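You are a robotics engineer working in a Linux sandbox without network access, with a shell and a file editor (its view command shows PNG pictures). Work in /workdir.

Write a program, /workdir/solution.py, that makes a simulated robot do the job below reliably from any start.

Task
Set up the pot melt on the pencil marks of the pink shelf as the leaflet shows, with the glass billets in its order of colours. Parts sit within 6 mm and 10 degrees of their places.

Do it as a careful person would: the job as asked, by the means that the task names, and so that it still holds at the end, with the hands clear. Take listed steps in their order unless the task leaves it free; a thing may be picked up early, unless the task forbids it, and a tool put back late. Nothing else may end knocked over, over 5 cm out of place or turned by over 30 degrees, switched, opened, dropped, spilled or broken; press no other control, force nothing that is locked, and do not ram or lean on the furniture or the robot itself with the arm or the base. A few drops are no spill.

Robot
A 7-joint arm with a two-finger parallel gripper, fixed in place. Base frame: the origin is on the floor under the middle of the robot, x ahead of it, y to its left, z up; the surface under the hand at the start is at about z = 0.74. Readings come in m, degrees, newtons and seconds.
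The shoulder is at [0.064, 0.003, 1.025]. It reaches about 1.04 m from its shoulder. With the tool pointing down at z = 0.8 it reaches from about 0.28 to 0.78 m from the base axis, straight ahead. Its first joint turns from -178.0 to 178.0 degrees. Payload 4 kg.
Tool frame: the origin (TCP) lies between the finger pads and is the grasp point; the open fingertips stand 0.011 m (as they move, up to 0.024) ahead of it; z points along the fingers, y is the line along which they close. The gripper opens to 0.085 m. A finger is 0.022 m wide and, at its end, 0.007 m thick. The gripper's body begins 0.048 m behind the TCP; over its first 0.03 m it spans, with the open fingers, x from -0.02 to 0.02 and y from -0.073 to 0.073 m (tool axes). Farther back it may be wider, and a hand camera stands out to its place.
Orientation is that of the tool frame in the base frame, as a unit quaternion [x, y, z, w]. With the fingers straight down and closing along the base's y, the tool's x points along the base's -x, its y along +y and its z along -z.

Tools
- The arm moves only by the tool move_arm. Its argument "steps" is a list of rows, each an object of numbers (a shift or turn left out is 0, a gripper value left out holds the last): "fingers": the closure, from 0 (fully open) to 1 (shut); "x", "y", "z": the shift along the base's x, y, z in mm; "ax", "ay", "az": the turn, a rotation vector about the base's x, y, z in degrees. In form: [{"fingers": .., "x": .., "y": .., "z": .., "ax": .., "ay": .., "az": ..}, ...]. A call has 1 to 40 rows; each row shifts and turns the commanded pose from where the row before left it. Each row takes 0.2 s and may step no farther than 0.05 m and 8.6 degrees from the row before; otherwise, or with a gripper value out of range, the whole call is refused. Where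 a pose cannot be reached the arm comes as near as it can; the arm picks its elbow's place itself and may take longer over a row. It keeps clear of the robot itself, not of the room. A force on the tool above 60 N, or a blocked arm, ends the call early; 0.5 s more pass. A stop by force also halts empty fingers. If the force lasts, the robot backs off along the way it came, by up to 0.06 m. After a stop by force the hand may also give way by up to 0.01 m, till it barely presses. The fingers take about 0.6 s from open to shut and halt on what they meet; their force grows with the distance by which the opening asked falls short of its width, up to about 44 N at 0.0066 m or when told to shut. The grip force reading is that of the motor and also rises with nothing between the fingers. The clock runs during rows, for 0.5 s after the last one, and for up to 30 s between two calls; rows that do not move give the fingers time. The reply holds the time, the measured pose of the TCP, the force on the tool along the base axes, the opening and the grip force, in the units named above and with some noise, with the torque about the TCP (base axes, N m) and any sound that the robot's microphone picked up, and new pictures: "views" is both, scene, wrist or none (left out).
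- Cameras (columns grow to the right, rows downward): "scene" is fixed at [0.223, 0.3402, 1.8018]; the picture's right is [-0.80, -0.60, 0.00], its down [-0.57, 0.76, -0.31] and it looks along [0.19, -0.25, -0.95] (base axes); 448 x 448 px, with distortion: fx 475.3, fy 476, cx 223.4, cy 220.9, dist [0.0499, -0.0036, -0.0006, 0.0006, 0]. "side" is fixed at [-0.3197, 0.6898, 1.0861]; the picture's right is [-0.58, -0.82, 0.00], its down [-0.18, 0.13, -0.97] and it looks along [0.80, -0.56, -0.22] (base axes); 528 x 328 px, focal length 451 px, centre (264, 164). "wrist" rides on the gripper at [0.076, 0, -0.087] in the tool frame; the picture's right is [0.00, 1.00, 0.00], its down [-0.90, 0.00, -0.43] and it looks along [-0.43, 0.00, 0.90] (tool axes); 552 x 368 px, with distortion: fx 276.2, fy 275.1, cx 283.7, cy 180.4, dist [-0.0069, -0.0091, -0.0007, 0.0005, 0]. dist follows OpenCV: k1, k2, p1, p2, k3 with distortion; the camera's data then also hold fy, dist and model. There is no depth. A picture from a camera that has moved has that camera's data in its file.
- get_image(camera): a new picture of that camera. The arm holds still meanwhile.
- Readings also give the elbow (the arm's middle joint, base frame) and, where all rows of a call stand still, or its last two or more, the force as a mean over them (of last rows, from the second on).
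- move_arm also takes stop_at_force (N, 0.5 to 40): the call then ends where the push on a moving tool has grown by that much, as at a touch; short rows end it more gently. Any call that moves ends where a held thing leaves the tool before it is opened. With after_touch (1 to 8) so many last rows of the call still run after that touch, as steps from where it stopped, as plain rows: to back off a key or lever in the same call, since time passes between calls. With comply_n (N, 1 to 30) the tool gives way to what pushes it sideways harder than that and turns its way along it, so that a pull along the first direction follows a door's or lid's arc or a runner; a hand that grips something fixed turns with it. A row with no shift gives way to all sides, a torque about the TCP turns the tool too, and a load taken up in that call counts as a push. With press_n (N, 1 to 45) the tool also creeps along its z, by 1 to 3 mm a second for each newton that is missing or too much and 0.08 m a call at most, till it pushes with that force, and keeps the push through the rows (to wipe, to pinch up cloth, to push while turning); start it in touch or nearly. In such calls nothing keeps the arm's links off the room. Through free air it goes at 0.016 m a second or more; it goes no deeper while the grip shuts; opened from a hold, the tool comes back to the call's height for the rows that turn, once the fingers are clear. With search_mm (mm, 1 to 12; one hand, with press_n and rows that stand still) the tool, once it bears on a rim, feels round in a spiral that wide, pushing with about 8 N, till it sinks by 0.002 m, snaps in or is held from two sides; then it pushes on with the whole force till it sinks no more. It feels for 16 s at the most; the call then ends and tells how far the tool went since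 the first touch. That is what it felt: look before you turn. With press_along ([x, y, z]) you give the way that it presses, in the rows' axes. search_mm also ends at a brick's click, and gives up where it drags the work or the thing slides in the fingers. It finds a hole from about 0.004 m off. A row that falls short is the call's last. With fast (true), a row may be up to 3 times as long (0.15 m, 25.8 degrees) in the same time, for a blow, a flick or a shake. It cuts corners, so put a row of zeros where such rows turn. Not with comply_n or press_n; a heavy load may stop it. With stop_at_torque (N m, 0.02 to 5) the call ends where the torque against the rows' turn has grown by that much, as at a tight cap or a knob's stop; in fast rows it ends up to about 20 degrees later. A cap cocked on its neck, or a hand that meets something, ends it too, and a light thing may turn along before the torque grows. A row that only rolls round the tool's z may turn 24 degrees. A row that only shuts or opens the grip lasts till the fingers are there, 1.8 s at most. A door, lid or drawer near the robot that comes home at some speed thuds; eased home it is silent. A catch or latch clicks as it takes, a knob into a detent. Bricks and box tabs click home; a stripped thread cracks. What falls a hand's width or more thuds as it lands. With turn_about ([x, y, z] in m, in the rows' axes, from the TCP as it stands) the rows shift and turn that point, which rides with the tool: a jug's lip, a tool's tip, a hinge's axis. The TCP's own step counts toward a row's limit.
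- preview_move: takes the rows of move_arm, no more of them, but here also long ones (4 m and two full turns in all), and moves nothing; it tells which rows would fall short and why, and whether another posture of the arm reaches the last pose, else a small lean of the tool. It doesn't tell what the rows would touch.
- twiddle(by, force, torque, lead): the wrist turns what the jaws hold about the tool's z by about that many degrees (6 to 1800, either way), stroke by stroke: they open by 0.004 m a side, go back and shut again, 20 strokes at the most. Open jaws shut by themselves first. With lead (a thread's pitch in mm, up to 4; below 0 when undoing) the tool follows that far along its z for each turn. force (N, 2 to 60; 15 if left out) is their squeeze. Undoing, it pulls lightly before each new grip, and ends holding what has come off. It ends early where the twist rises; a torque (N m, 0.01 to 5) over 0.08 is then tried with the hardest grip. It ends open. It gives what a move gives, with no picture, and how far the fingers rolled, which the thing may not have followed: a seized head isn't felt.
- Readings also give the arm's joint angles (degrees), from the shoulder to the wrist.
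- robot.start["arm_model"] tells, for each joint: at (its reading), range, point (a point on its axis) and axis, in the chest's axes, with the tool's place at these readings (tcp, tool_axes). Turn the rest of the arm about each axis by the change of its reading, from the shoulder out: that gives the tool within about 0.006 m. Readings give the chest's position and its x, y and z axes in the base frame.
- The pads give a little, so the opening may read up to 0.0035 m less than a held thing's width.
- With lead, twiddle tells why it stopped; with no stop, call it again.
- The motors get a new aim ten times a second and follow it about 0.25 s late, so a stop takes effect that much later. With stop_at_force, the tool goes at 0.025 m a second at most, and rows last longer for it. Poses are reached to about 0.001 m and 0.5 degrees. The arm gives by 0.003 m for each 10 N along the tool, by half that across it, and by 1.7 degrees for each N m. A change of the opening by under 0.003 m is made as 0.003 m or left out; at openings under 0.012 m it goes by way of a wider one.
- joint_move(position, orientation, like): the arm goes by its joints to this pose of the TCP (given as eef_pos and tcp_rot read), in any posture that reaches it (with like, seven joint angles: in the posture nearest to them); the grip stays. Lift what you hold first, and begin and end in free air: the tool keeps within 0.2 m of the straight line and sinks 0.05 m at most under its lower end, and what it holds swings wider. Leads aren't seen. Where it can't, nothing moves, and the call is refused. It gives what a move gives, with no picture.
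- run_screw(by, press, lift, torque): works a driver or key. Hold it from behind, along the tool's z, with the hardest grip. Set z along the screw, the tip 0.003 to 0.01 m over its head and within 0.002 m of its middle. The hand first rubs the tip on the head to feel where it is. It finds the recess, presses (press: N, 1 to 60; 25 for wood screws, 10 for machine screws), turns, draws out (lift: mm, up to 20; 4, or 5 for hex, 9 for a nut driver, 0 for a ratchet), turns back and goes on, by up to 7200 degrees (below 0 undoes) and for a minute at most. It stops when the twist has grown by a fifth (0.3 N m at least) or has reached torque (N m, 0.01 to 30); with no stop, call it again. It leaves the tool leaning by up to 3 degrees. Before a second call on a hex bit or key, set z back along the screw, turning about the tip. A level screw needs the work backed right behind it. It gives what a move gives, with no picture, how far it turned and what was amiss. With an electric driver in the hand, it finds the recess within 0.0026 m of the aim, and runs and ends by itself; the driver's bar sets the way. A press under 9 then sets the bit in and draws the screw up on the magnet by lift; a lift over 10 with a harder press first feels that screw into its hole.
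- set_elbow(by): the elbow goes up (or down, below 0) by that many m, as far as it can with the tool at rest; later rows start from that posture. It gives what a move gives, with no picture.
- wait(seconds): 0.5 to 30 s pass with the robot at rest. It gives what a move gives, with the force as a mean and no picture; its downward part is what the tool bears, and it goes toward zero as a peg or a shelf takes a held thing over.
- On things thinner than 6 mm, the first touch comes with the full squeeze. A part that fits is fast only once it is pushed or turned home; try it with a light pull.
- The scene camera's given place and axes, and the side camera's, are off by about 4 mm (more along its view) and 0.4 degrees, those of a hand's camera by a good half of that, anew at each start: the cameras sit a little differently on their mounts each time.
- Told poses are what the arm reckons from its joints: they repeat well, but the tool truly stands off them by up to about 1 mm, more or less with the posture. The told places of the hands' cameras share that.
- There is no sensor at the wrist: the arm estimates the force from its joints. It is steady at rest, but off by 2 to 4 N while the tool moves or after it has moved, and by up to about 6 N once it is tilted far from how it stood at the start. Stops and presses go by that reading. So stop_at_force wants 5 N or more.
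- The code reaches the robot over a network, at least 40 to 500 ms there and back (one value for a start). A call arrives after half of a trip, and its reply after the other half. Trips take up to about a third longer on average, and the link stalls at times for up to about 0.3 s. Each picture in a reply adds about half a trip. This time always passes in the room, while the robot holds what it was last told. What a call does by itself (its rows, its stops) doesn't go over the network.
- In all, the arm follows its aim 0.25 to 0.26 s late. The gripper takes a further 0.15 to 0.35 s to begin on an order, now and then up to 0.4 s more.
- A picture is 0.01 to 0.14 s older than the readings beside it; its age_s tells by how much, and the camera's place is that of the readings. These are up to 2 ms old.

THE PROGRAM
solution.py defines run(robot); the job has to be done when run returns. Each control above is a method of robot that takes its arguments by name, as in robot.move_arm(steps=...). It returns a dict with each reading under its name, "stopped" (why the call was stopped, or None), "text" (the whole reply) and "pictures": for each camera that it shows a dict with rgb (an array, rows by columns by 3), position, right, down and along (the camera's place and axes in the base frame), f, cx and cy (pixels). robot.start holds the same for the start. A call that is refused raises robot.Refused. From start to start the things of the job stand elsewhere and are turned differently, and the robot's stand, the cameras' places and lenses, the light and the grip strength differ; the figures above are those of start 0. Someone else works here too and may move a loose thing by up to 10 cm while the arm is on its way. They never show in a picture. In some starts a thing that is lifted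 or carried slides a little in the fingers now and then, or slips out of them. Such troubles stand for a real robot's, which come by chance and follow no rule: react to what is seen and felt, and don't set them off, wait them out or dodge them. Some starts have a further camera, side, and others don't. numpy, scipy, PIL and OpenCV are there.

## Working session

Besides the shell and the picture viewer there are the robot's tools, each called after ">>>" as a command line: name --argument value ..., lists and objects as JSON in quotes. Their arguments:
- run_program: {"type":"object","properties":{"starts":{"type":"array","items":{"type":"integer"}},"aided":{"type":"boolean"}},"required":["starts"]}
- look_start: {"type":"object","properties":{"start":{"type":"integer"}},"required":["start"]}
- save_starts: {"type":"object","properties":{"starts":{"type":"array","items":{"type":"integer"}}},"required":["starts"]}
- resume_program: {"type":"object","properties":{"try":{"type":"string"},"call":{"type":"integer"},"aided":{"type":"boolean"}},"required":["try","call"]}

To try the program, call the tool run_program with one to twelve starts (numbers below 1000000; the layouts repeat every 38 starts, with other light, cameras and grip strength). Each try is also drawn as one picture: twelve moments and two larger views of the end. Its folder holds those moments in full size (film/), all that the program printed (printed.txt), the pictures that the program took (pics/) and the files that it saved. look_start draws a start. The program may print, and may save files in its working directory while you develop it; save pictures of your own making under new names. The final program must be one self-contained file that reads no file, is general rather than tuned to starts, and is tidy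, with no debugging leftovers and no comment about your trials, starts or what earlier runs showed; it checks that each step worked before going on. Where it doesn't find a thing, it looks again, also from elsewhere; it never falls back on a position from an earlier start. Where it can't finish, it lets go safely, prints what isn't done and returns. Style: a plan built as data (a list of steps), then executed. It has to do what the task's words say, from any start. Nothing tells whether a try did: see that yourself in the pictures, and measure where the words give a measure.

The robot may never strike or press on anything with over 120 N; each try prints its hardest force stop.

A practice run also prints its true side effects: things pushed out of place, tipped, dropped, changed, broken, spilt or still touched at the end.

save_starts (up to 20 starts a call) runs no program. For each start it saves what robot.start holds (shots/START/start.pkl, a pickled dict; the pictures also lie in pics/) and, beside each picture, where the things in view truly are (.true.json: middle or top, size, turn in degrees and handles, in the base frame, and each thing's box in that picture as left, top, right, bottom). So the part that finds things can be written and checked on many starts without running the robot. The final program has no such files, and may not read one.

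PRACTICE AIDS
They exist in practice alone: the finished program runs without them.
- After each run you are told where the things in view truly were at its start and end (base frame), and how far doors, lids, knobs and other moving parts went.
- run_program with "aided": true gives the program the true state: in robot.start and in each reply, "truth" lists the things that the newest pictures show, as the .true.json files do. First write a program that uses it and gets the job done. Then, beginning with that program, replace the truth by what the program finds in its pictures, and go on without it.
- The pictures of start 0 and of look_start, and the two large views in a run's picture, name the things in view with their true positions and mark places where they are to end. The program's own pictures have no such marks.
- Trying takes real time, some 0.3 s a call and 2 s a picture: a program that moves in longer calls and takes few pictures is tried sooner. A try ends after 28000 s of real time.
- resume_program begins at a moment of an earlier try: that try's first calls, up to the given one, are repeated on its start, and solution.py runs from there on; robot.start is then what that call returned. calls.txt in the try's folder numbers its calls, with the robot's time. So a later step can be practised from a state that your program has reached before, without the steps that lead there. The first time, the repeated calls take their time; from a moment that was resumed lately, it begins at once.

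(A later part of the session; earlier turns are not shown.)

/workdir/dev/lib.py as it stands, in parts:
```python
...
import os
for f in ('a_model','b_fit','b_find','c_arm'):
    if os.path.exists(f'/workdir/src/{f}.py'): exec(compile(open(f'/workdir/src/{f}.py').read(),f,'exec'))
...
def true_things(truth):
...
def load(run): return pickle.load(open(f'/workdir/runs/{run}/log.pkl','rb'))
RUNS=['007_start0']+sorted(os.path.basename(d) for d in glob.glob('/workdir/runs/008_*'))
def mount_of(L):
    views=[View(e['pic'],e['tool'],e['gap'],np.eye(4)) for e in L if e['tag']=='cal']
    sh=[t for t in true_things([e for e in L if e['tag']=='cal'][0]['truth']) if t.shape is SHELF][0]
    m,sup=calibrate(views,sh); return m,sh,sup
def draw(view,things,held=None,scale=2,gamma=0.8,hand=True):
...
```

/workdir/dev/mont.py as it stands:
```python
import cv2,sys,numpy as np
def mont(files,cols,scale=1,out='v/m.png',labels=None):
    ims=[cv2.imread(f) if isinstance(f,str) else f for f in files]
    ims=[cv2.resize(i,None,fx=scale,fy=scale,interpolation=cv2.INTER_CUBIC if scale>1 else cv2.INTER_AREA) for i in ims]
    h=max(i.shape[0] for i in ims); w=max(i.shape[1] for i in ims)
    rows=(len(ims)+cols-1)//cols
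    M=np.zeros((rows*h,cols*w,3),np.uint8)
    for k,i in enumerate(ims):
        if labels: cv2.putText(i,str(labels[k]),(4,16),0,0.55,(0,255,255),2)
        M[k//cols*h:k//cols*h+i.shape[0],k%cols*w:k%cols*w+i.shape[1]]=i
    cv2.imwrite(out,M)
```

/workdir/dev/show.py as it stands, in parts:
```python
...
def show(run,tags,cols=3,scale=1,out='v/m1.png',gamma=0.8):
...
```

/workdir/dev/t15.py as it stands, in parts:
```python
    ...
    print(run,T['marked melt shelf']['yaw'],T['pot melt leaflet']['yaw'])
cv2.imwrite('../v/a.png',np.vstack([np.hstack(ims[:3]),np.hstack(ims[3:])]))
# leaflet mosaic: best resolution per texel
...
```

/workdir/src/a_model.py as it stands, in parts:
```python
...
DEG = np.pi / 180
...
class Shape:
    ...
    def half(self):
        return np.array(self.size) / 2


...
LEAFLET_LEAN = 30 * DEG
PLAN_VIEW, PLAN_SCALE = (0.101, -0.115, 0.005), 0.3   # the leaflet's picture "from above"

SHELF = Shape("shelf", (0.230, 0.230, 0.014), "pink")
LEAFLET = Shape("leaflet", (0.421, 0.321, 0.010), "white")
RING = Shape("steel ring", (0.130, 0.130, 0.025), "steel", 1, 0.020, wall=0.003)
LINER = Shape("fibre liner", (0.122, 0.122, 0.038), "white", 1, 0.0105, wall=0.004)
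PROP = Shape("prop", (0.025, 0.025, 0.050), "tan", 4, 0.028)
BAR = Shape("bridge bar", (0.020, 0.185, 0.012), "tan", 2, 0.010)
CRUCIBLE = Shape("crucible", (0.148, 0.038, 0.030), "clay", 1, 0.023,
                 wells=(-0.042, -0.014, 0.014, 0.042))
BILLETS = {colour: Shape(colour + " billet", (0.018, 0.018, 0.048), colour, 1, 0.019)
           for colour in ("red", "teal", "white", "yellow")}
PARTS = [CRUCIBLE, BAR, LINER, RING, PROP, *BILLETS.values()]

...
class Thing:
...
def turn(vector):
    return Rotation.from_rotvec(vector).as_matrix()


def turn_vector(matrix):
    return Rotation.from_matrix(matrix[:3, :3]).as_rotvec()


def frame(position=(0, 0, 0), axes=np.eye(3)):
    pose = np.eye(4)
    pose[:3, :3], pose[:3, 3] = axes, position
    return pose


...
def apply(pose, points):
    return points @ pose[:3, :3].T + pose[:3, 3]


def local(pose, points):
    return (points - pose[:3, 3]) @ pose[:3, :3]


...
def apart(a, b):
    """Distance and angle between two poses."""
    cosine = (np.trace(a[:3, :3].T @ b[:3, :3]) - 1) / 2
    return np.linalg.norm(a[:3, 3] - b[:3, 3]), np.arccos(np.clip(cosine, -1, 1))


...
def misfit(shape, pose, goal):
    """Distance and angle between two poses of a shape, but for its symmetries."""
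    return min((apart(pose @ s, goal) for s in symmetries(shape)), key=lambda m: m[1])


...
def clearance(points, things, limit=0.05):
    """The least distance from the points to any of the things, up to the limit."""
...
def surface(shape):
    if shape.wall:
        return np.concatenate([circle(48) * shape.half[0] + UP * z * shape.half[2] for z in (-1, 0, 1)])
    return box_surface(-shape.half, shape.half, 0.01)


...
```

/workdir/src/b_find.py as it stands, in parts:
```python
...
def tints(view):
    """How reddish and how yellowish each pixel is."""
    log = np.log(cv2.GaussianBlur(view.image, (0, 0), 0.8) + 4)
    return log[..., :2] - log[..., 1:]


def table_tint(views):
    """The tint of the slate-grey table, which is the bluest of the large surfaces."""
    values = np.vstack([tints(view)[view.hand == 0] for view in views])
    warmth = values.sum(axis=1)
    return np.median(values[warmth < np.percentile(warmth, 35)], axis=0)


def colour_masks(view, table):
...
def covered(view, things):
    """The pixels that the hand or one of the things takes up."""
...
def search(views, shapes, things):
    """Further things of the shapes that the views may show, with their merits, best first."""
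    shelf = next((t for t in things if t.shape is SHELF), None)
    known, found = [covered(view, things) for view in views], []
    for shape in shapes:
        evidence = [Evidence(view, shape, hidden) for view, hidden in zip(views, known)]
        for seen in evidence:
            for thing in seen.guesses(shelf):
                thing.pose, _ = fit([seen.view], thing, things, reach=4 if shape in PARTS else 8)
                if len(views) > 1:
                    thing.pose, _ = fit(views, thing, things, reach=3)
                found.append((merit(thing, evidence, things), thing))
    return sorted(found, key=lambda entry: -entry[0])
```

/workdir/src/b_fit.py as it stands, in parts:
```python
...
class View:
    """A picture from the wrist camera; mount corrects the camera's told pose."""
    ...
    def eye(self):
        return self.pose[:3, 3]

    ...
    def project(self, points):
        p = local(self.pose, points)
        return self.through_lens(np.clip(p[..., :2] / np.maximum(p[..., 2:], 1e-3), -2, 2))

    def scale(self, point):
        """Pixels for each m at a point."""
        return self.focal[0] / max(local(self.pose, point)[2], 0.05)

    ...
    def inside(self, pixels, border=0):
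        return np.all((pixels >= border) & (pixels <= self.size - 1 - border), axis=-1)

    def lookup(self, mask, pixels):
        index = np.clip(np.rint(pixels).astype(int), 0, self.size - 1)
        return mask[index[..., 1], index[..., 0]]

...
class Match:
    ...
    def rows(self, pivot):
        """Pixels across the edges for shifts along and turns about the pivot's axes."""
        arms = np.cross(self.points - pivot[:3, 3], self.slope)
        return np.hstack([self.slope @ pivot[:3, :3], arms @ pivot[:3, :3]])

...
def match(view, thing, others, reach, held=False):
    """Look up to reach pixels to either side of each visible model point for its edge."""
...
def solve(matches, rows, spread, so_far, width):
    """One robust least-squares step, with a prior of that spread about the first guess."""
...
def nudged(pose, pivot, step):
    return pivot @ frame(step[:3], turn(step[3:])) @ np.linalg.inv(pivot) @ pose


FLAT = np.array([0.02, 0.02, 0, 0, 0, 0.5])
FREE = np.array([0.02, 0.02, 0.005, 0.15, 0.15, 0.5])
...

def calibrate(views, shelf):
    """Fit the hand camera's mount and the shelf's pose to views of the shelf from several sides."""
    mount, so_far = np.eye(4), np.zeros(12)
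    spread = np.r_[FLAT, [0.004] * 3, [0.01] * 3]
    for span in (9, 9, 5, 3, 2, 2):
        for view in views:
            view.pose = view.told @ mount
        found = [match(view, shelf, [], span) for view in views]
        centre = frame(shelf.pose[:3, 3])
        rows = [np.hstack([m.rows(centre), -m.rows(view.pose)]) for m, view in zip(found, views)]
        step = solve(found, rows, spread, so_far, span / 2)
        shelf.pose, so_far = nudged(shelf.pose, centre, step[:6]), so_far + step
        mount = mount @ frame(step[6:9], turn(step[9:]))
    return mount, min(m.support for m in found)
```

View /workdir/v/a.png

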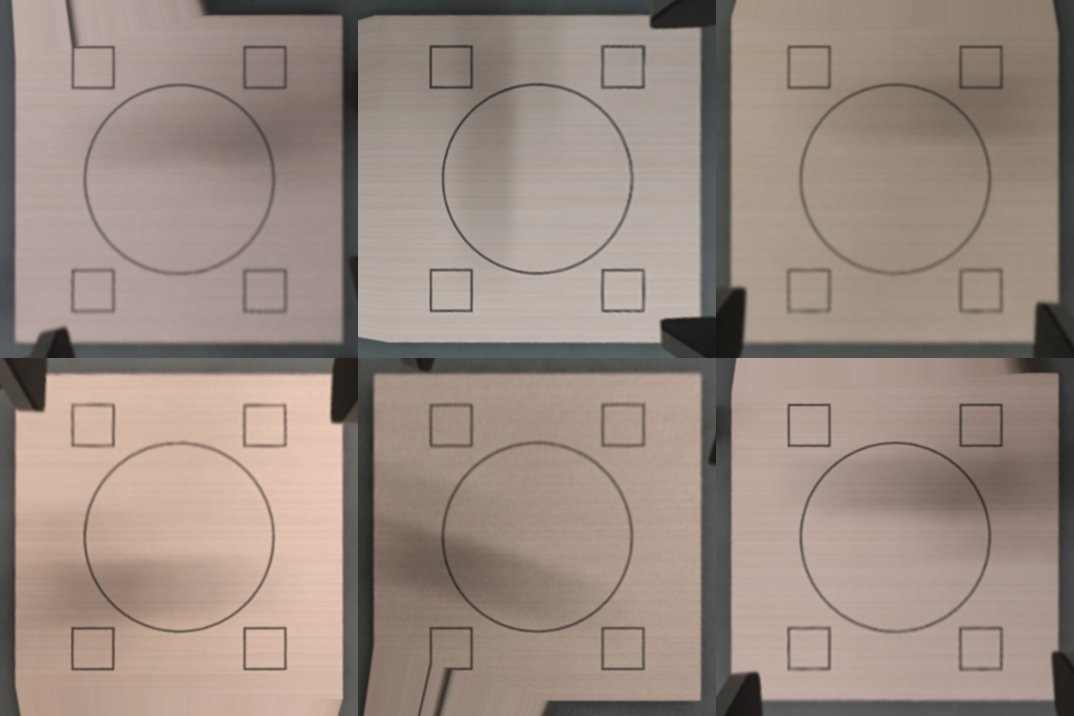

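View /workdir/v/b.png

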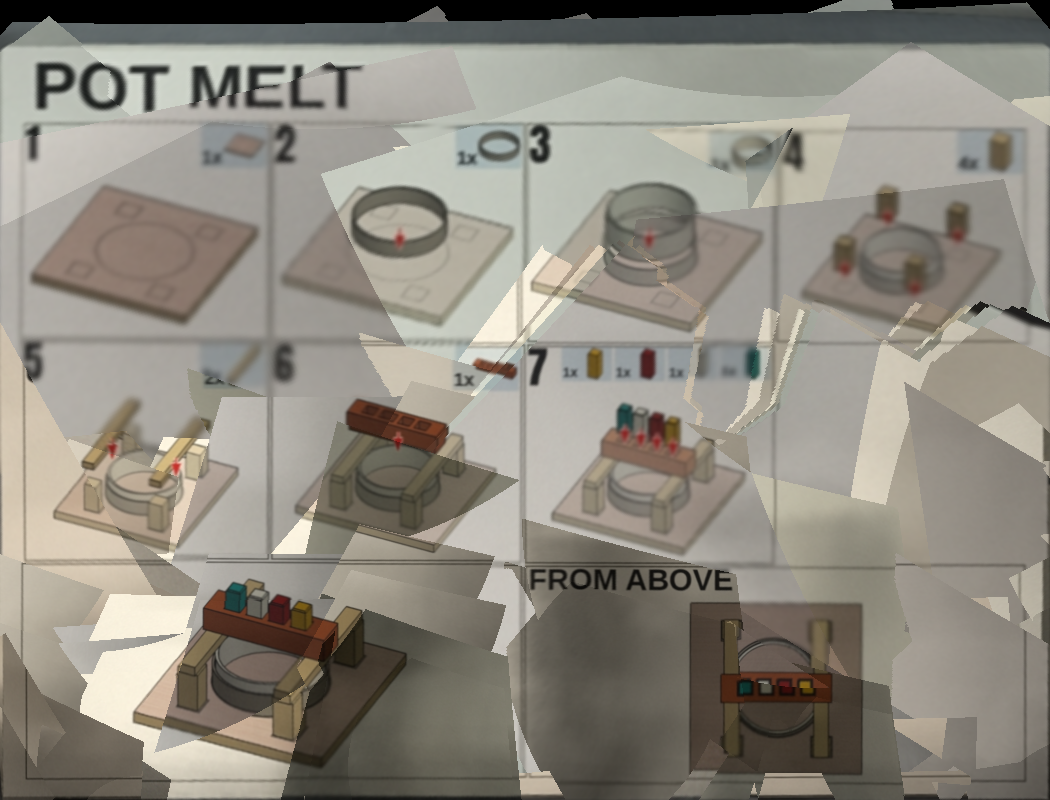

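```bash
cd /workdir && python - <<'EOF'
import re
p='src/b_fit.py'; s=open(p).read()
old=s[s.index("FLAT = np.array"):s.index("def calibrate")]
new='''# How far a pose may be off: shifts along and turns about three axes.
STILL = np.array([0.0005, 0.0005, 0, 0, 0, 0.005])
FLAT = np.array([0.005, 0.005, 0, 0, 0, 0.2])
FREE = np.array([0.01, 0.01, 0.005, 0.15, 0.15, 0.3])
LEVEL = np.array([0.002, 0.002, 0.002, 0, 0, 0])
HELD_BOX = np.array([0.0003, 0.0003, 0.004, 0.015, 0.01, 0.01])
HELD_RING = np.array([0.002, 0.0007, 0.006, 0.04, 0.1, 0.04])
HELD_ASKEW = np.array([0.004, 0.001, 0.006, 0.1, 0.2, 0.05])


def fit(views, thing, others, spread=FLAT, reach=4, pivot=None):
    """The pose near the thing's that fits the pictures best, and the share of its edges that they show.

    With a pivot the thing is held, and the spread counts along and about the pivot's axes.
    """
    fitted, so_far, held = Thing(thing.shape, thing.pose), np.zeros(6), pivot is not None
    for span in (reach, reach, max(reach // 2, 2), 2, 2):
        found = [match(view, fitted, others, span, held) for view in views]
        centre = pivot if held else frame(fitted.pose[:3, 3])
        step = solve(found, [m.rows(centre) for m in found], spread, so_far, span / 2)
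        fitted.pose, so_far = nudged(fitted.pose, centre, step), so_far + step
    found = [match(view, fitted, others, 2, held) for view in views]
    return fitted.pose, np.average([m.support for m in found], weights=[m.share + 1e-6 for m in found])


def simplest_fit(views, thing, others, spreads):
    """Fit with ever wider spreads; a wider one counts only where it does clearly better."""
    pose, support = fit(views, thing, others, spreads[0], 2 if spreads[0] is STILL else 4)
    for spread in spreads[1:]:
        if support < 0.75:
            wider = fit(views, thing, others, spread, 6)
            if wider[1] > max(support + 0.2, 0.55):
                pose, support = wider
    return pose, support


'''
s=s.replace(old,new).replace("spread = np.r_[FLAT, [0.004] * 3","spread = np.r_[4 * FLAT, [0.004] * 3")
open(p,'w').write(s)
p='src/b_find.py'; s=open(p).read()
s=s.replace('''                thing.pose, _ = fit([seen.view], thing, things, reach=4 if shape in PARTS else 8)
                if len(views) > 1:
                    thing.pose, _ = fit(views, thing, things, reach=3)
''','''                thing.pose, _ = fit([seen.view], thing, things, 4 * FLAT, 4 if shape in PARTS else 8)
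                thing.pose, _ = simplest_fit(views, thing, things, [FLAT, FREE] if shape in LARGE else [FLAT])
''')
s=s.rstrip('\n')+'\n'
open(p,'w').write(s)
p='src/a_model.py'; s=open(p).read()
s=s.replace("PARTS = [CRUCIBLE, BAR, LINER, RING, PROP, *BILLETS.values()]","LARGE, SMALL = [CRUCIBLE, BAR, LINER, RING], [PROP, *BILLETS.values()]\nPARTS = LARGE + SMALL")
s=s.replace('''PLAN_VIEW, PLAN_SCALE = (0.101, -0.115, 0.005), 0.3   # the leaflet's picture "from above"
''','''PLAN_VIEW, PLAN_SCALE = (0.101, -0.115, 0.005), 0.3   # the leaflet's picture "from above"
INK_TINTS = {"teal": (-0.85, 0.0), "white": (0.0, 0.0), "red": (0.9, 0.0), "yellow": (0.2, 0.9)}
''').replace('''           for colour in ("red", "teal", "white", "yellow")}''','''           for colour in INK_TINTS}''')
open(p,'w').write(s)
EOF
cat > src/b_scene.py <<'EOF'


def read_colours(view, leaflet):
    """The billets' colours from left to right in the leaflet's picture from above, or None."""
    paper = [(-1.3 * PLAN_SCALE * SHELF.half[0], 0, 0)]
    spots = np.array([(x * PLAN_SCALE, 0, 0) for x in CRUCIBLE.wells] + paper) + PLAN_VIEW
    pixels = view.project(apply(leaflet.pose, spots))
    seen = view.lookup(tints(view), pixels)
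    errors = np.linalg.norm((seen[:-1] - seen[-1])[:, None] - list(INK_TINTS.values()), axis=2)
    wells, inks = linear_sum_assignment(errors)
    return [list(INK_TINTS)[ink] for ink in inks] if errors[wells, inks].max() < 0.4 else None


class Scene:
    """The things on the table, kept up to date from the pictures."""

    def __init__(self):
        self.things = []
        self.traces = []      # where things that are missing were last seen
        self.table = None     # its tint

    def all(self, shape):
        return [thing for thing in self.things if thing.shape is shape]

    def others(self, thing):
        return [other for other in self.things if other is not thing]

    def missing(self):
        return [shape for shape in (SHELF, LEAFLET, *PARTS) if len(self.all(shape)) < shape.count]

    def lose(self, thing):
        self.things.remove(thing)
        self.traces.append(thing.pose[:3, 3])

    def track(self, views, thing, spreads=(FLAT,), share=0.5, support=0.5):
        """Refit a thing of which the views should show that share; it is lost if they do not bear it out."""
        others = self.others(thing)
        views = [view for view in views if match(view, thing, others, 2).share > share]
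        if views:
            pose, found = simplest_fit(views, thing, others, spreads)
            if found < support:
                self.lose(thing)
            else:
                thing.pose = pose

    def confirm(self, view, thing):
        """Lose a large thing that the view no longer shows where it was."""
        pose = thing.pose
        self.track([view], thing, support=0.4)
        off, angle = apart(pose, thing.pose)
        if off + angle * thing.shape.half[0] > 0.004 + 2 / view.scale(pose[:3, 3]):
            self.lose(thing)
        thing.pose = pose

    def in_the_open(self, view, thing):
        """Whether most of a thing lies in a part of the picture that nothing else accounts for."""
        pixels = view.project(apply(thing.pose, surface(thing.shape)))
        share = np.mean(view.inside(pixels) & ~view.lookup(covered(view, self.things), pixels))
        return share > (0.2 if thing.shape is LEAFLET else 0.7)

    def discover(self, views):
        """Search the views for what is missing, the large things first."""
        for group in ([SHELF], [LEAFLET], LARGE, SMALL):
            shapes = [shape for shape in group if shape in self.missing()]
            for view in views if shapes else ():
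                view.masks = colour_masks(view, self.table)
            for value, thing in search(views, shapes, self.things) if shapes else ():
                points = apply(thing.pose, surface(thing.shape))
                if value > 0.15 and thing.shape in self.missing() and clearance(points, self.things) > -0.005 \
                        and all(apart(thing.pose, t.pose)[0] > 0.012 for t in self.things if t.shape is not SHELF) \
                        and any(self.in_the_open(view, thing) for view in views):
                    self.things.append(thing)
            if SHELF in self.missing():
                break
EOF
sed -i "s/for f in ('a_model','b_fit','b_find','c_arm')/for f in ('a_model','b_fit','b_find','b_scene','c_arm')/" dev/lib.py
cd dev && cat > t16.py <<'EOF'
from lib import *
def report(sc,allT,tag):
    out=[]
    for th in sc.things:
        (d,a)=min(misfit(th.shape,th.pose,t.pose) for t in allT if t.shape is th.shape)
        if d>0.004 or a>6*DEG: out.append(f'{th.shape.name} {d*1000:.0f}mm {a/DEG:.0f}')
    print('  ',tag,'missing',[s.name for s in sc.missing()],out)
for run in RUNS:
    L=load(run); m,sh,_=mount_of(L)
    allT=[]
    for e in L:
        if e['tag'] in('scene','survey','survey2'):
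            for t in true_things(e['truth']):
                if not any(o.shape is t.shape and apart(o.pose,t.pose)[0]<0.005 for o in allT): allT.append(t)
    print(run)
    es=[e for e in L if e['tag']=='survey2']
    for k in range(3):
        V=[View(e['pic'],e['tool'],e['gap'],np.eye(4)) for e in es[k:k+1]]
        sc=Scene(); sc.table=table_tint(V); sc.discover(V); 
        print('     raw',k,[(t.shape.name,np.round(np.array(min(misfit(t.shape,t.pose,o.pose) for o in allT if o.shape is t.shape))*(1000,57)).tolist()) for t in sc.things if t.shape in(SHELF,LEAFLET)],end='')
    print()
    V=[View(e['pic'],e['tool'],e['gap'],m) for e in es]
    sc=Scene(); sc.table=table_tint(V); sc.things=[sh]; t0=time.time(); sc.discover(V); report(sc,allT,f'{time.time()-t0:.1f}s')
    e=[e for e in L if e['tag']=='leaflet'][0]; v=View(e['pic'],e['tool'],e['gap'],m)
    for lf in sc.all(LEAFLET):
        lf.pose,s=fit([v],lf,sc.others(lf),FLAT,8); print('   ',round(s,2),read_colours(v,lf))
EOF
python t16.py
```

```text
007_start0
     raw 0 []     raw 1 [('shelf', [3.0, 0.0])]     raw 2 []
   3.7s missing ['prop', 'white billet'] []
    1.0 ['teal', 'white', 'red', 'yellow']
008_start10
     raw 0 []     raw 1 [('shelf', [2.0, 0.0])]     raw 2 []
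   3.9s missing ['teal billet', 'red billet'] ['white billet 3mm 7']
    1.0 ['teal', 'white', 'red', 'yellow']
008_start14
     raw 0 []     raw 1 [('shelf', [2.0, 0.0]), ('leaflet', [3.0, 0.0])]     raw 2 []
   4.0s missing ['red billet'] ['teal billet 0mm 6', 'white billet 2mm 9']
    1.0 ['teal', 'white', 'red', 'yellow']
008_start17
     raw 0 []     raw 1 [('shelf', [4.0, 0.0]), ('leaflet', [3.0, 0.0])]     raw 2 []
   4.3s missing [] []
    0.97 ['teal', 'white', 'red', 'yellow']
008_start2
     raw 0 []     raw 1 [('shelf', [3.0, 0.0]), ('leaflet', [3.0, 0.0])]     raw 2 []
   4.3s missing ['red billet'] []
    0.99 ['teal', 'white', 'red', 'yellow']
008_start21
     raw 0 []     raw 1 [('shelf', [1.0, 0.0]), ('leaflet', [2.0, 0.0])]     raw 2 []
   3.5s missing [] ['white billet 1mm 6']
    1.0 ['teal', 'white', 'red', 'yellow']
008_start23
     raw 0 []     raw 1 [('shelf', [7.0, 0.0])]     raw 2 []
   3.8s missing ['leaflet', 'crucible', 'prop'] ['bridge bar 12mm 2', 'yellow billet 3mm 6', 'teal billet 1mm 11', 'red billet 4mm 7', 'white billet 2mm 13', 'prop 2mm 10']
008_start3
     raw 0 []     raw 1 [('shelf', [2.0, 0.0]), ('leaflet', [2.0, 0.0])]     raw 2 []
   3.8s missing [] []
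    0.98 ['teal', 'white', 'red', 'yellow']
008_start5
     raw 0 []     raw 1 [('shelf', [4.0, 0.0]), ('leaflet', [6.0, 0.0])]     raw 2 []
   3.5s missing ['prop', 'white billet', 'yellow billet'] ['bridge bar 8mm 5', 'bridge bar 8mm 2', 'prop 4mm 2']
    1.0 ['teal', 'white', 'red', 'yellow']
```

```bash
cd /workdir/dev && cat > t17.py <<'EOF'
from lib import *
ims=[]
for run in ['008_start23','008_start5']:
    L=load(run); m,sh,sup=mount_of(L)
    print(run,sup,m[:3,3]*1000,turn_vector(m)/DEG)
    allT=[]
    for e in L:
        if e['tag'] in('scene','survey','survey2'):
            for t in true_things(e['truth']):
                if not any(o.shape is t.shape and apart(o.pose,t.pose)[0]<0.005 for o in allT): allT.append(t)
    es=[e for e in L if e['tag']=='survey2']
    V=[View(e['pic'],e['tool'],e['gap'],m) for e in es]
    ims.append(np.hstack([draw(v,allT,scale=1) for v in V]))
    for t in allT:
        o=[x for x in allT if x is not t]
        r=[]
        for v in V:
            sh_=match(v,t,o,2).share
            if sh_>0.3:
                p,s=fit([v],t,o); r.append((round(sh_,2),round(s,2),((p-t.pose)[:2,3]*1000).round(1).tolist()))
        p,s=fit(V,t,o); p2,s2=simplest_fit(V,t,o,[FLAT,FREE])
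        print('  ',t.shape.name,round(s,2),round(s2,2),((p2-t.pose)[:3,3]*1000).round(1),str(r).replace('np.float64',''))
cv2.imwrite('../v/a.png',np.vstack(ims))
EOF
python t17.py
```

```text
008_start23 0.993294497502656 [ 1.03  0.74 -0.7 ] [-0.08  0.38  0.16]
   shelf 0.95 0.95 [-1.4  2.8  0. ] [((0.92), (0.98), [-1.4, 2.9])]
   steel ring 0.64 0.64 [ 0.9 -1.   0. ] [((1.0), (0.66), [1.0, -1.7])]
   fibre liner 0.69 0.69 [0.5 2.1 0. ] [((1.0), (0.71), [0.5, 2.2])]
   prop 0.66 0.66 [1.  0.4 0. ] [((1.0), (0.92), [-2.3, -1.0]), ((1.0), (0.84), [1.1, 1.0])]
   prop 0.75 0.75 [1. 2. 0.] [((1.0), (0.92), [-2.5, 0.2]), ((0.5), (0.99), [1.2, 1.7])]
   prop 0.67 0.67 [-1.   1.4  0. ] [((1.0), (0.9), [-3.6, 2.3]), ((1.0), (0.88), [0.4, 0.6])]
   prop 0.91 0.91 [1.8 1.2 0. ] [((1.0), (0.91), [1.8, 1.2])]
   bridge bar 0.57 0.8 [-0.3  0.1 11.2] [((0.55), (0.92), [-4.6, 1.0]), ((1.0), (0.97), [-1.9, 1.6]), ((0.88), (0.93), [2.7, -0.5])]
   bridge bar 0.91 0.91 [-2.9  1.2  0. ] [((1.0), (0.91), [-2.9, 1.2])]
   crucible 0.55 0.55 [-1.5 -0.2  0. ] [((0.75), (0.85), [-3.2, 1.2]), ((1.0), (0.77), [0.2, -0.6])]
   teal billet 0.73 0.73 [0.1 1.4 0. ] [((0.95), (0.75), [-2.1, 2.6]), ((0.94), (0.82), [1.6, 0.3])]
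   white billet 0.78 0.78 [0.7 1.8 0. ] [((1.0), (0.78), [0.7, 1.8])]
   red billet 0.7 0.7 [-2.8  3.8  0. ] [((1.0), (0.89), [-2.9, 3.4]), ((1.0), (0.75), [1.0, 1.3])]
   yellow billet 0.99 0.99 [0.5 2.8 0. ] [((1.0), (0.99), [0.5, 2.8])]
   leaflet 0.57 0.82 [-2.8 -1.5 -5.3] [((0.38), (0.99), [-4.4, -0.9]), ((0.75), (0.99), [-1.0, 0.3]), ((0.52), (0.99), [2.6, -1.4])]
008_start5 0.992529202091199 [ 2.53  0.08 -1.14] [-0.    0.12 -0.06]
   shelf 0.75 0.75 [-0.2 -0.1  0. ] [((0.53), (0.98), [2.3, 3.2]), ((1.0), (1.0), [-0.3, -0.1]), ((0.53), (1.0), [-2.5, -2.8])]
   steel ring 0.84 0.84 [0.3 2.1 0. ] [((0.93), (0.95), [0.3, 2.2]), ((0.72), (0.9), [-0.3, -1.3])]
   fibre liner 0.8 0.8 [-0.8 -0.3  0. ] [((0.84), (0.97), [2.2, 0.9]), ((0.98), (0.95), [-1.0, -0.4])]
   prop 0.98 0.98 [ 0.2 -0.1  0. ] [((1.0), (0.98), [0.2, -0.1])]
   prop 0.67 0.67 [-1.8 -0.1  0. ] [((1.0), (0.89), [-0.5, 2.3]), ((1.0), (0.92), [-1.9, -1.2])]
   prop 0.98 0.98 [-1.2 -0.8  0. ] [((1.0), (0.98), [-1.2, -0.8])]
   prop 0.69 0.69 [-3.1  2.9  0. ] [((1.0), (0.89), [-0.1, 3.1]), ((1.0), (0.9), [-3.6, -0.3])]
   bridge bar 0.67 0.67 [-2.  -0.8  0. ] [((1.0), (0.8), [-0.6, 3.1]), ((1.0), (0.99), [-1.5, -1.3])]
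   bridge bar 0.65 0.94 [-4.7  0.9  7. ] [((1.0), (0.94), [-0.8, 3.6]), ((1.0), (0.98), [-2.3, -1.0])]
   crucible 0.78 0.78 [1.3 0.7 0. ] [((0.69), (0.95), [3.6, 1.0]), ((1.0), (0.9), [-0.7, 0.3])]
   teal billet 0.98 0.98 [-0.1  0.1  0. ] [((1.0), (0.98), [-0.1, 0.1])]
   white billet 0.85 0.85 [-0.5 -1.1  0. ] [((0.59), (0.92), [-1.6, -1.2])]
   red billet 0.74 0.74 [-1.1  1.3  0. ] [((1.0), (0.9), [-0.2, 2.3]), ((1.0), (0.85), [-2.5, -0.7])]
   yellow billet 0.7 0.7 [-3.8  2.1  0. ] [((1.0), (0.88), [-1.0, 1.9]), ((1.0), (0.9), [-3.1, -1.6])]
   leaflet 0.9 0.9 [-2.4  1.3  0. ] [((0.56), (1.0), [-2.2, 1.3])]
```

View /workdir/v/a.png

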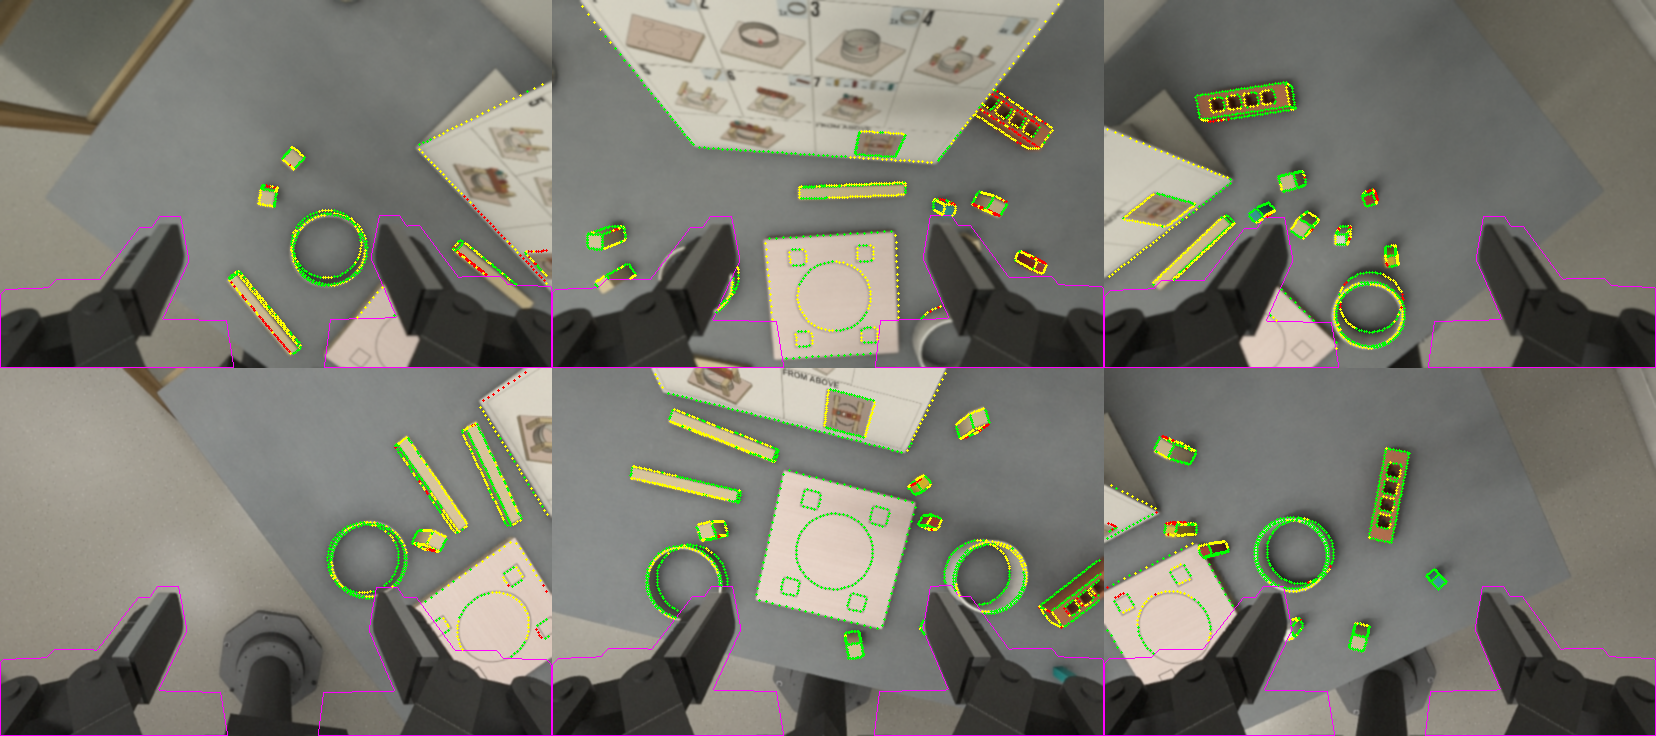

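```bash
cd /workdir/dev && cat > t18.py <<'EOF'
from lib import *
def cal(items,spread):
    """items: (view,things). params: mount6, f scale, k1, per nothing"""
    mount,so_far=np.eye(4),np.zeros(8)
    base=[(v.focal.copy(),v.dist.copy()) for v,_ in items]
    for span in (6,6,4,3,2,2):
        found,rows=[],[]
        for (v,T),(f,d) in zip(items,base):
            v.pose=v.told@mount; v.focal=f*(1+so_far[6]); v.dist=d+np.r_[so_far[7],0,0,0,0]
            for t in T:
                m=match(v,t,[o for o in T if o is not t],span)
                if len(m.offset)<5: continue
                p=local(v.pose,m.points); lat=(p*(1,1,0))@v.pose[:3,:3].T
                r2=(p[:,:2]**2).sum(1)/p[:,2]**2
                a=(m.slope*lat).sum(1)
                found.append(m); rows.append(np.c_[-m.rows(v.pose),a,a*r2])
        step=solve(found,rows,spread,so_far,span/2); so_far=so_far+step
        mount=mount@frame(step[:3],turn(step[3:6]))
    for (v,T),(f,d) in zip(items,base): v.focal,v.dist=f,d
    off=np.concatenate([m.offset[m.weight>0.5] for m in found])
    return so_far,np.median(np.abs(off))
for run in RUNS:
    L=load(run)
    allT=[]
    for e in L:
        if e['tag'] in('scene','survey','survey2','cal'):
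            for t in true_things(e['truth']):
                if t.shape is not LEAFLET and not any(o.shape is t.shape and apart(o.pose,t.pose)[0]<0.005 for o in allT): allT.append(t)
    items=[(View(e['pic'],e['tool'],e['gap'],np.eye(4)),allT) for e in L if e['tag'] in('survey','survey2','cal')]
    for sp in ([0,0],[0.02,0],[0.02,0.02]):
        p,r=cal(items,np.r_[[0.004]*3,[0.01]*3,sp])
        print(run,p[:3]*1000,p[3:6]/DEG,p[6:]*100,round(r,3))
EOF
python t18.py
```

```text
007_start0 [ 0.17  0.95 -1.28] [-0.24  0.09  0.23] [0. 0.] 0.444
007_start0 [ 0.2   0.95 -1.41] [-0.24  0.08  0.23] [0.04 0.  ] 0.441
007_start0 [ 0.16  0.99 -1.43] [-0.24  0.09  0.23] [ 0.1  -0.14] 0.443
008_start10 [ 0.63  0.29 -1.25] [-0.02  0.11 -0.06] [0. 0.] 0.335
008_start10 [ 0.71  0.28 -1.63] [-0.02  0.1  -0.06] [0.1 0. ] 0.334
008_start10 [ 0.58  0.29 -1.47] [-0.02  0.12 -0.06] [ 0.11 -0.11] 0.333
008_start14 [-0.29  1.14 -1.29] [-0.21  0.09  0.36] [0. 0.] 0.501
008_start14 [-0.27  1.26 -0.58] [-0.19  0.09  0.36] [-0.18  0.  ] 0.502
008_start14 [-0.25  1.25 -0.76] [-0.19  0.08  0.35] [-0.21  0.16] 0.499
008_start17 [ 2.12  1.13 -2.73] [-0.13 -0.27 -0.13] [0. 0.] 0.449
008_start17 [ 2.14  1.12 -2.89] [-0.13 -0.27 -0.13] [0.04 0.  ] 0.45
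008_start17 [ 2.18  1.12 -3.04] [-0.13 -0.28 -0.13] [0.02 0.13] 0.45
008_start2 [-2.84  1.03 -1.78] [-0.11  0.21  0.16] [0. 0.] 0.363
008_start2 [-2.84  1.04 -1.74] [-0.11  0.21  0.16] [-0.01  0.  ] 0.363
008_start2 [-2.84  1.06 -1.76] [-0.1   0.21  0.16] [-0.03  0.06] 0.362
008_start21 [-0.43 -0.78 -0.25] [0.06 0.03 0.18] [0. 0.] 0.36
008_start21 [-0.4  -0.74 -0.55] [0.07 0.03 0.18] [0.07 0.  ] 0.361
008_start21 [-0.31 -0.72 -0.62] [0.07 0.02 0.18] [0.01 0.16] 0.361
008_start23 [ 0.33 -0.39 -0.68] [-0.22  0.63 -0.25] [0. 0.] 0.588
008_start23 [ 0.44 -0.57 -1.77] [-0.24  0.62 -0.25] [0.26 0.  ] 0.583
008_start23 [ 0.12 -0.68 -2.04] [-0.26  0.66 -0.23] [ 0.59 -0.75] 0.569
008_start3 [-0.5   0.31  3.36] [-0.13  0.27  0.04] [0. 0.] 0.389
008_start3 [-0.51  0.31  3.28] [-0.13  0.27  0.04] [0.02 0.  ] 0.391
008_start3 [-0.5   0.3   3.24] [-0.13  0.27  0.04] [-0.    0.07] 0.391
008_start5 [ 3.56 -0.37 -0.4 ] [-0.13 -0.12  0.45] [0. 0.] 0.493
008_start5 [ 3.57 -0.39 -1.11] [-0.14 -0.12  0.45] [0.2 0. ] 0.489
008_start5 [ 3.57 -0.39 -0.89] [-0.14 -0.12  0.45] [ 0.21 -0.15] 0.489
```

```bash
cd /workdir && python - <<'EOF'
p='src/b_fit.py'; s=open(p).read()
old=s[s.index("def simplest_fit"):]
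new='''def simplest_fit(views, thing, others, spreads):
    """Fit with ever wider spreads; a wider one counts only where it does clearly better."""
    pose, support = fit(views, thing, others, spreads[0], 2 if spreads[0] is STILL else 4)
    for spread in spreads[1:]:
        if support < 0.75:
            wider, better = fit(views, thing, others, spread, 6)
            leans = np.linalg.norm(wider[2, :3] - pose[2, :3]) > 3 * DEG
            if better > max(support + 0.15, 0.55) and (leans or spread is not FREE):
                pose, support = wider, better
    return pose, support


def calibrate(views, shelf):
    """Fit the hand camera's mount and the shelf's pose to views of the shelf from several places."""
    mount, so_far = np.eye(4), np.zeros(12)
    spread = np.r_[4 * FLAT, [0.004] * 3, [0.01] * 3]
    for span in (9, 9, 5, 3, 2, 2):
        found = [match(view, shelf, [], span) for view in views]
        centre = frame(shelf.pose[:3, 3])
        rows = [np.hstack([m.rows(centre), -m.rows(view.pose)]) for m, view in zip(found, views)]
        step = solve(found, rows, spread, so_far, span / 2)
        shelf.pose, so_far = nudged(shelf.pose, centre, step[:6]), so_far + step
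        mount = mount @ frame(step[6:9], turn(step[9:]))
        for view in views:
            view.pose = view.told @ mount
    return mount, np.average([m.support for m in found], weights=[m.share + 1e-6 for m in found])
'''
s=s.replace(old,new); open(p,'w').write(s)
p='dev/lib.py'; s=open(p).read()
s=s.replace("for e in L if e['tag']=='cal']\n","for e in L if e['tag'] in ('cal','survey2')]\n",1); open(p,'w').write(s)
EOF
cd dev; sed -i 's/^    for k in range(3):/    for k in range(0):/; s/es=\[e for e in L if e\[.tag.\]==.survey2.\]/es=[e for e in L if e["tag"] in ("survey2","cal")]; print(m[:3,3]*1000,turn_vector(m)\/DEG,_)/' t16.py; python t16.py
```

```text
007_start0
[ 0.08  1.66 -1.31] [-0.09  0.11  0.21] 0.9912304139727017

   8.1s missing [] []
    1.0 ['teal', 'white', 'red', 'yellow']
008_start10
[-0.25  1.14 -1.98] [ 0.06  0.22 -0.01] 0.9924421906447217

   7.0s missing [] []
    1.0 ['teal', 'white', 'red', 'yellow']
008_start14
[-0.5   2.16 -1.16] [-0.08  0.08  0.31] 0.9938375677581518

   6.6s missing [] []
    1.0 ['teal', 'white', 'red', 'yellow']
008_start17
[ 1.5   0.22 -4.11] [-0.19 -0.09  0.01] 0.9873476329070561

   7.4s missing [] []
    0.97 ['teal', 'white', 'red', 'yellow']
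008_start2
[-2.21  0.59 -1.97] [-0.18  0.11  0.09] 0.9937435104201349

   6.5s missing [] ['red billet 1mm 8']
    1.0 ['teal', 'white', 'red', 'yellow']
008_start21
[-0.49 -0.47 -0.56] [0.14 0.06 0.19] 0.9933847937195089

   6.4s missing [] []
    1.0 ['teal', 'white', 'red', 'yellow']
008_start23
[ 0.73  1.24 -0.63] [ 0.02  0.51 -0.21] 0.9880712891671468

   6.0s missing [] ['red billet 1mm 7']
    1.0 ['teal', 'white', 'red', 'yellow']
008_start3
[-0.25  0.45  3.04] [-0.1   0.21 -0.04] 0.9949489518612211

   6.6s missing [] []
    0.99 ['teal', 'white', 'red', 'yellow']
008_start5
[ 3.19  0.54 -1.01] [ 0.09 -0.08  0.32] 0.995023402280848

   7.6s missing ['white billet'] []
    1.0 ['teal', 'white', 'red', 'yellow']
```

```bash
cd /workdir/dev && cat > t19.py <<'EOF'
from lib import *
from collections import defaultdict
R=defaultdict(list)
for run in RUNS:
    L=load(run); m,sh,_=mount_of(L)
    lf=None
    for e in L:
        if e['camera']!='wrist': continue
        T=true_things(e['truth']); v=View(e['pic'],e['tool'],e['gap'],m)
        for t in T:
            o=[x for x in T if x is not t]
            on=t.shape in PARTS and np.abs(local(sh.pose,t.pose[:3,3])[:2]).max()<0.1
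            key=None
            if e['tag']=='end' and on: key='end '+t.shape.name[-6:]
            if e['tag']=='after '+t.shape.name and on and np.hypot(*(t.pose-e['tool'])[:2,3])<(0.07 if t.shape in LARGE else 0.03): key='after '+t.shape.name[-6:]
            if key:
                s=match(v,t,o,2).share
                p,su=simplest_fit([v],t,o,[STILL,FLAT] if key[0]=='e' else [FLAT]); d,a=apart(p,t.pose)
                R[key].append((s,su,d*1000,a/DEG))
            if t.shape in (SHELF,LEAFLET) and e['tag'].split()[0] in('far','near','hover','after') and match(v,t,o,2).share>(0.5 if t.shape is SHELF else 0.3):
                p,su=simplest_fit([v],t,o,[FLAT]); d,a=apart(p,t.pose)
                R[t.shape.name].append((match(v,t,o,2).share,su,(d+a*t.shape.half[0]-2/v.scale(p[:3,3]))*1000,a/DEG))
for k in sorted(R):
    a=np.array(R[k]); print(f'{k:14s}',len(a),'min',a.min(0),'med',np.median(a,0),'max',a.max(0))
EOF
python t19.py
```

```text
after  liner   9 min [0.84 0.67 0.4  0.  ] med [0.86 0.82 1.07 0.  ] max [0.92 0.92 1.7  0.  ]
after billet   36 min [0.63 0.78 0.14 0.01] med [0.64 0.96 0.81 0.65] max [1.   1.   1.46 3.84]
after ge bar   18 min [0.74 0.92 0.35 0.  ] med [1.   0.95 0.88 0.12] max [1.   0.97 1.82 0.51]
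after l ring   9 min [0.91 0.81 0.27 0.  ] med [0.92 0.91 0.84 0.  ] max [0.94 0.95 1.25 0.  ]
after prop     36 min [1.   0.78 0.14 0.03] med [1.   0.88 0.82 0.8 ] max [1.   0.96 1.7  3.65]
after ucible   9 min [1.   0.64 0.16 0.03] med [1.   0.73 0.42 0.15] max [1.   0.81 1.4  0.45]
end  liner     9 min [0.5  0.85 0.13 0.  ] med [0.58 0.91 0.59 0.  ] max [0.64 0.94 1.01 0.  ]
end billet     36 min [0.56 0.7  0.16 0.  ] med [0.56 0.86 0.41 0.03] max [0.66 0.99 1.44 1.18]
end ge bar     18 min [0.62 0.66 0.18 0.  ] med [0.74 0.78 0.49 0.16] max [0.79 0.92 1.19 0.39]
end l ring     9 min [0.21 0.76 0.25 0.  ] med [0.3  0.85 0.55 0.  ] max [0.32 0.92 4.93 0.  ]
end prop       36 min [0.49 0.56 0.08 0.  ] med [0.63 0.87 0.53 0.03] max [ 0.77  0.99  3.67 11.13]
end ucible     9 min [0.84 0.8  0.08 0.03] med [0.87 0.91 0.5  0.08] max [0.88 0.93 1.18 0.23]
leaflet        39 min [ 0.3   0.87 -0.84  0.  ] med [0.38 1.   0.91 0.24] max [0.5  1.   3.25 0.59]
shelf          37 min [ 0.51  0.86 -1.7   0.01] med [ 0.56  0.98 -0.78  0.32] max [0.69 1.   0.17 0.51]
```

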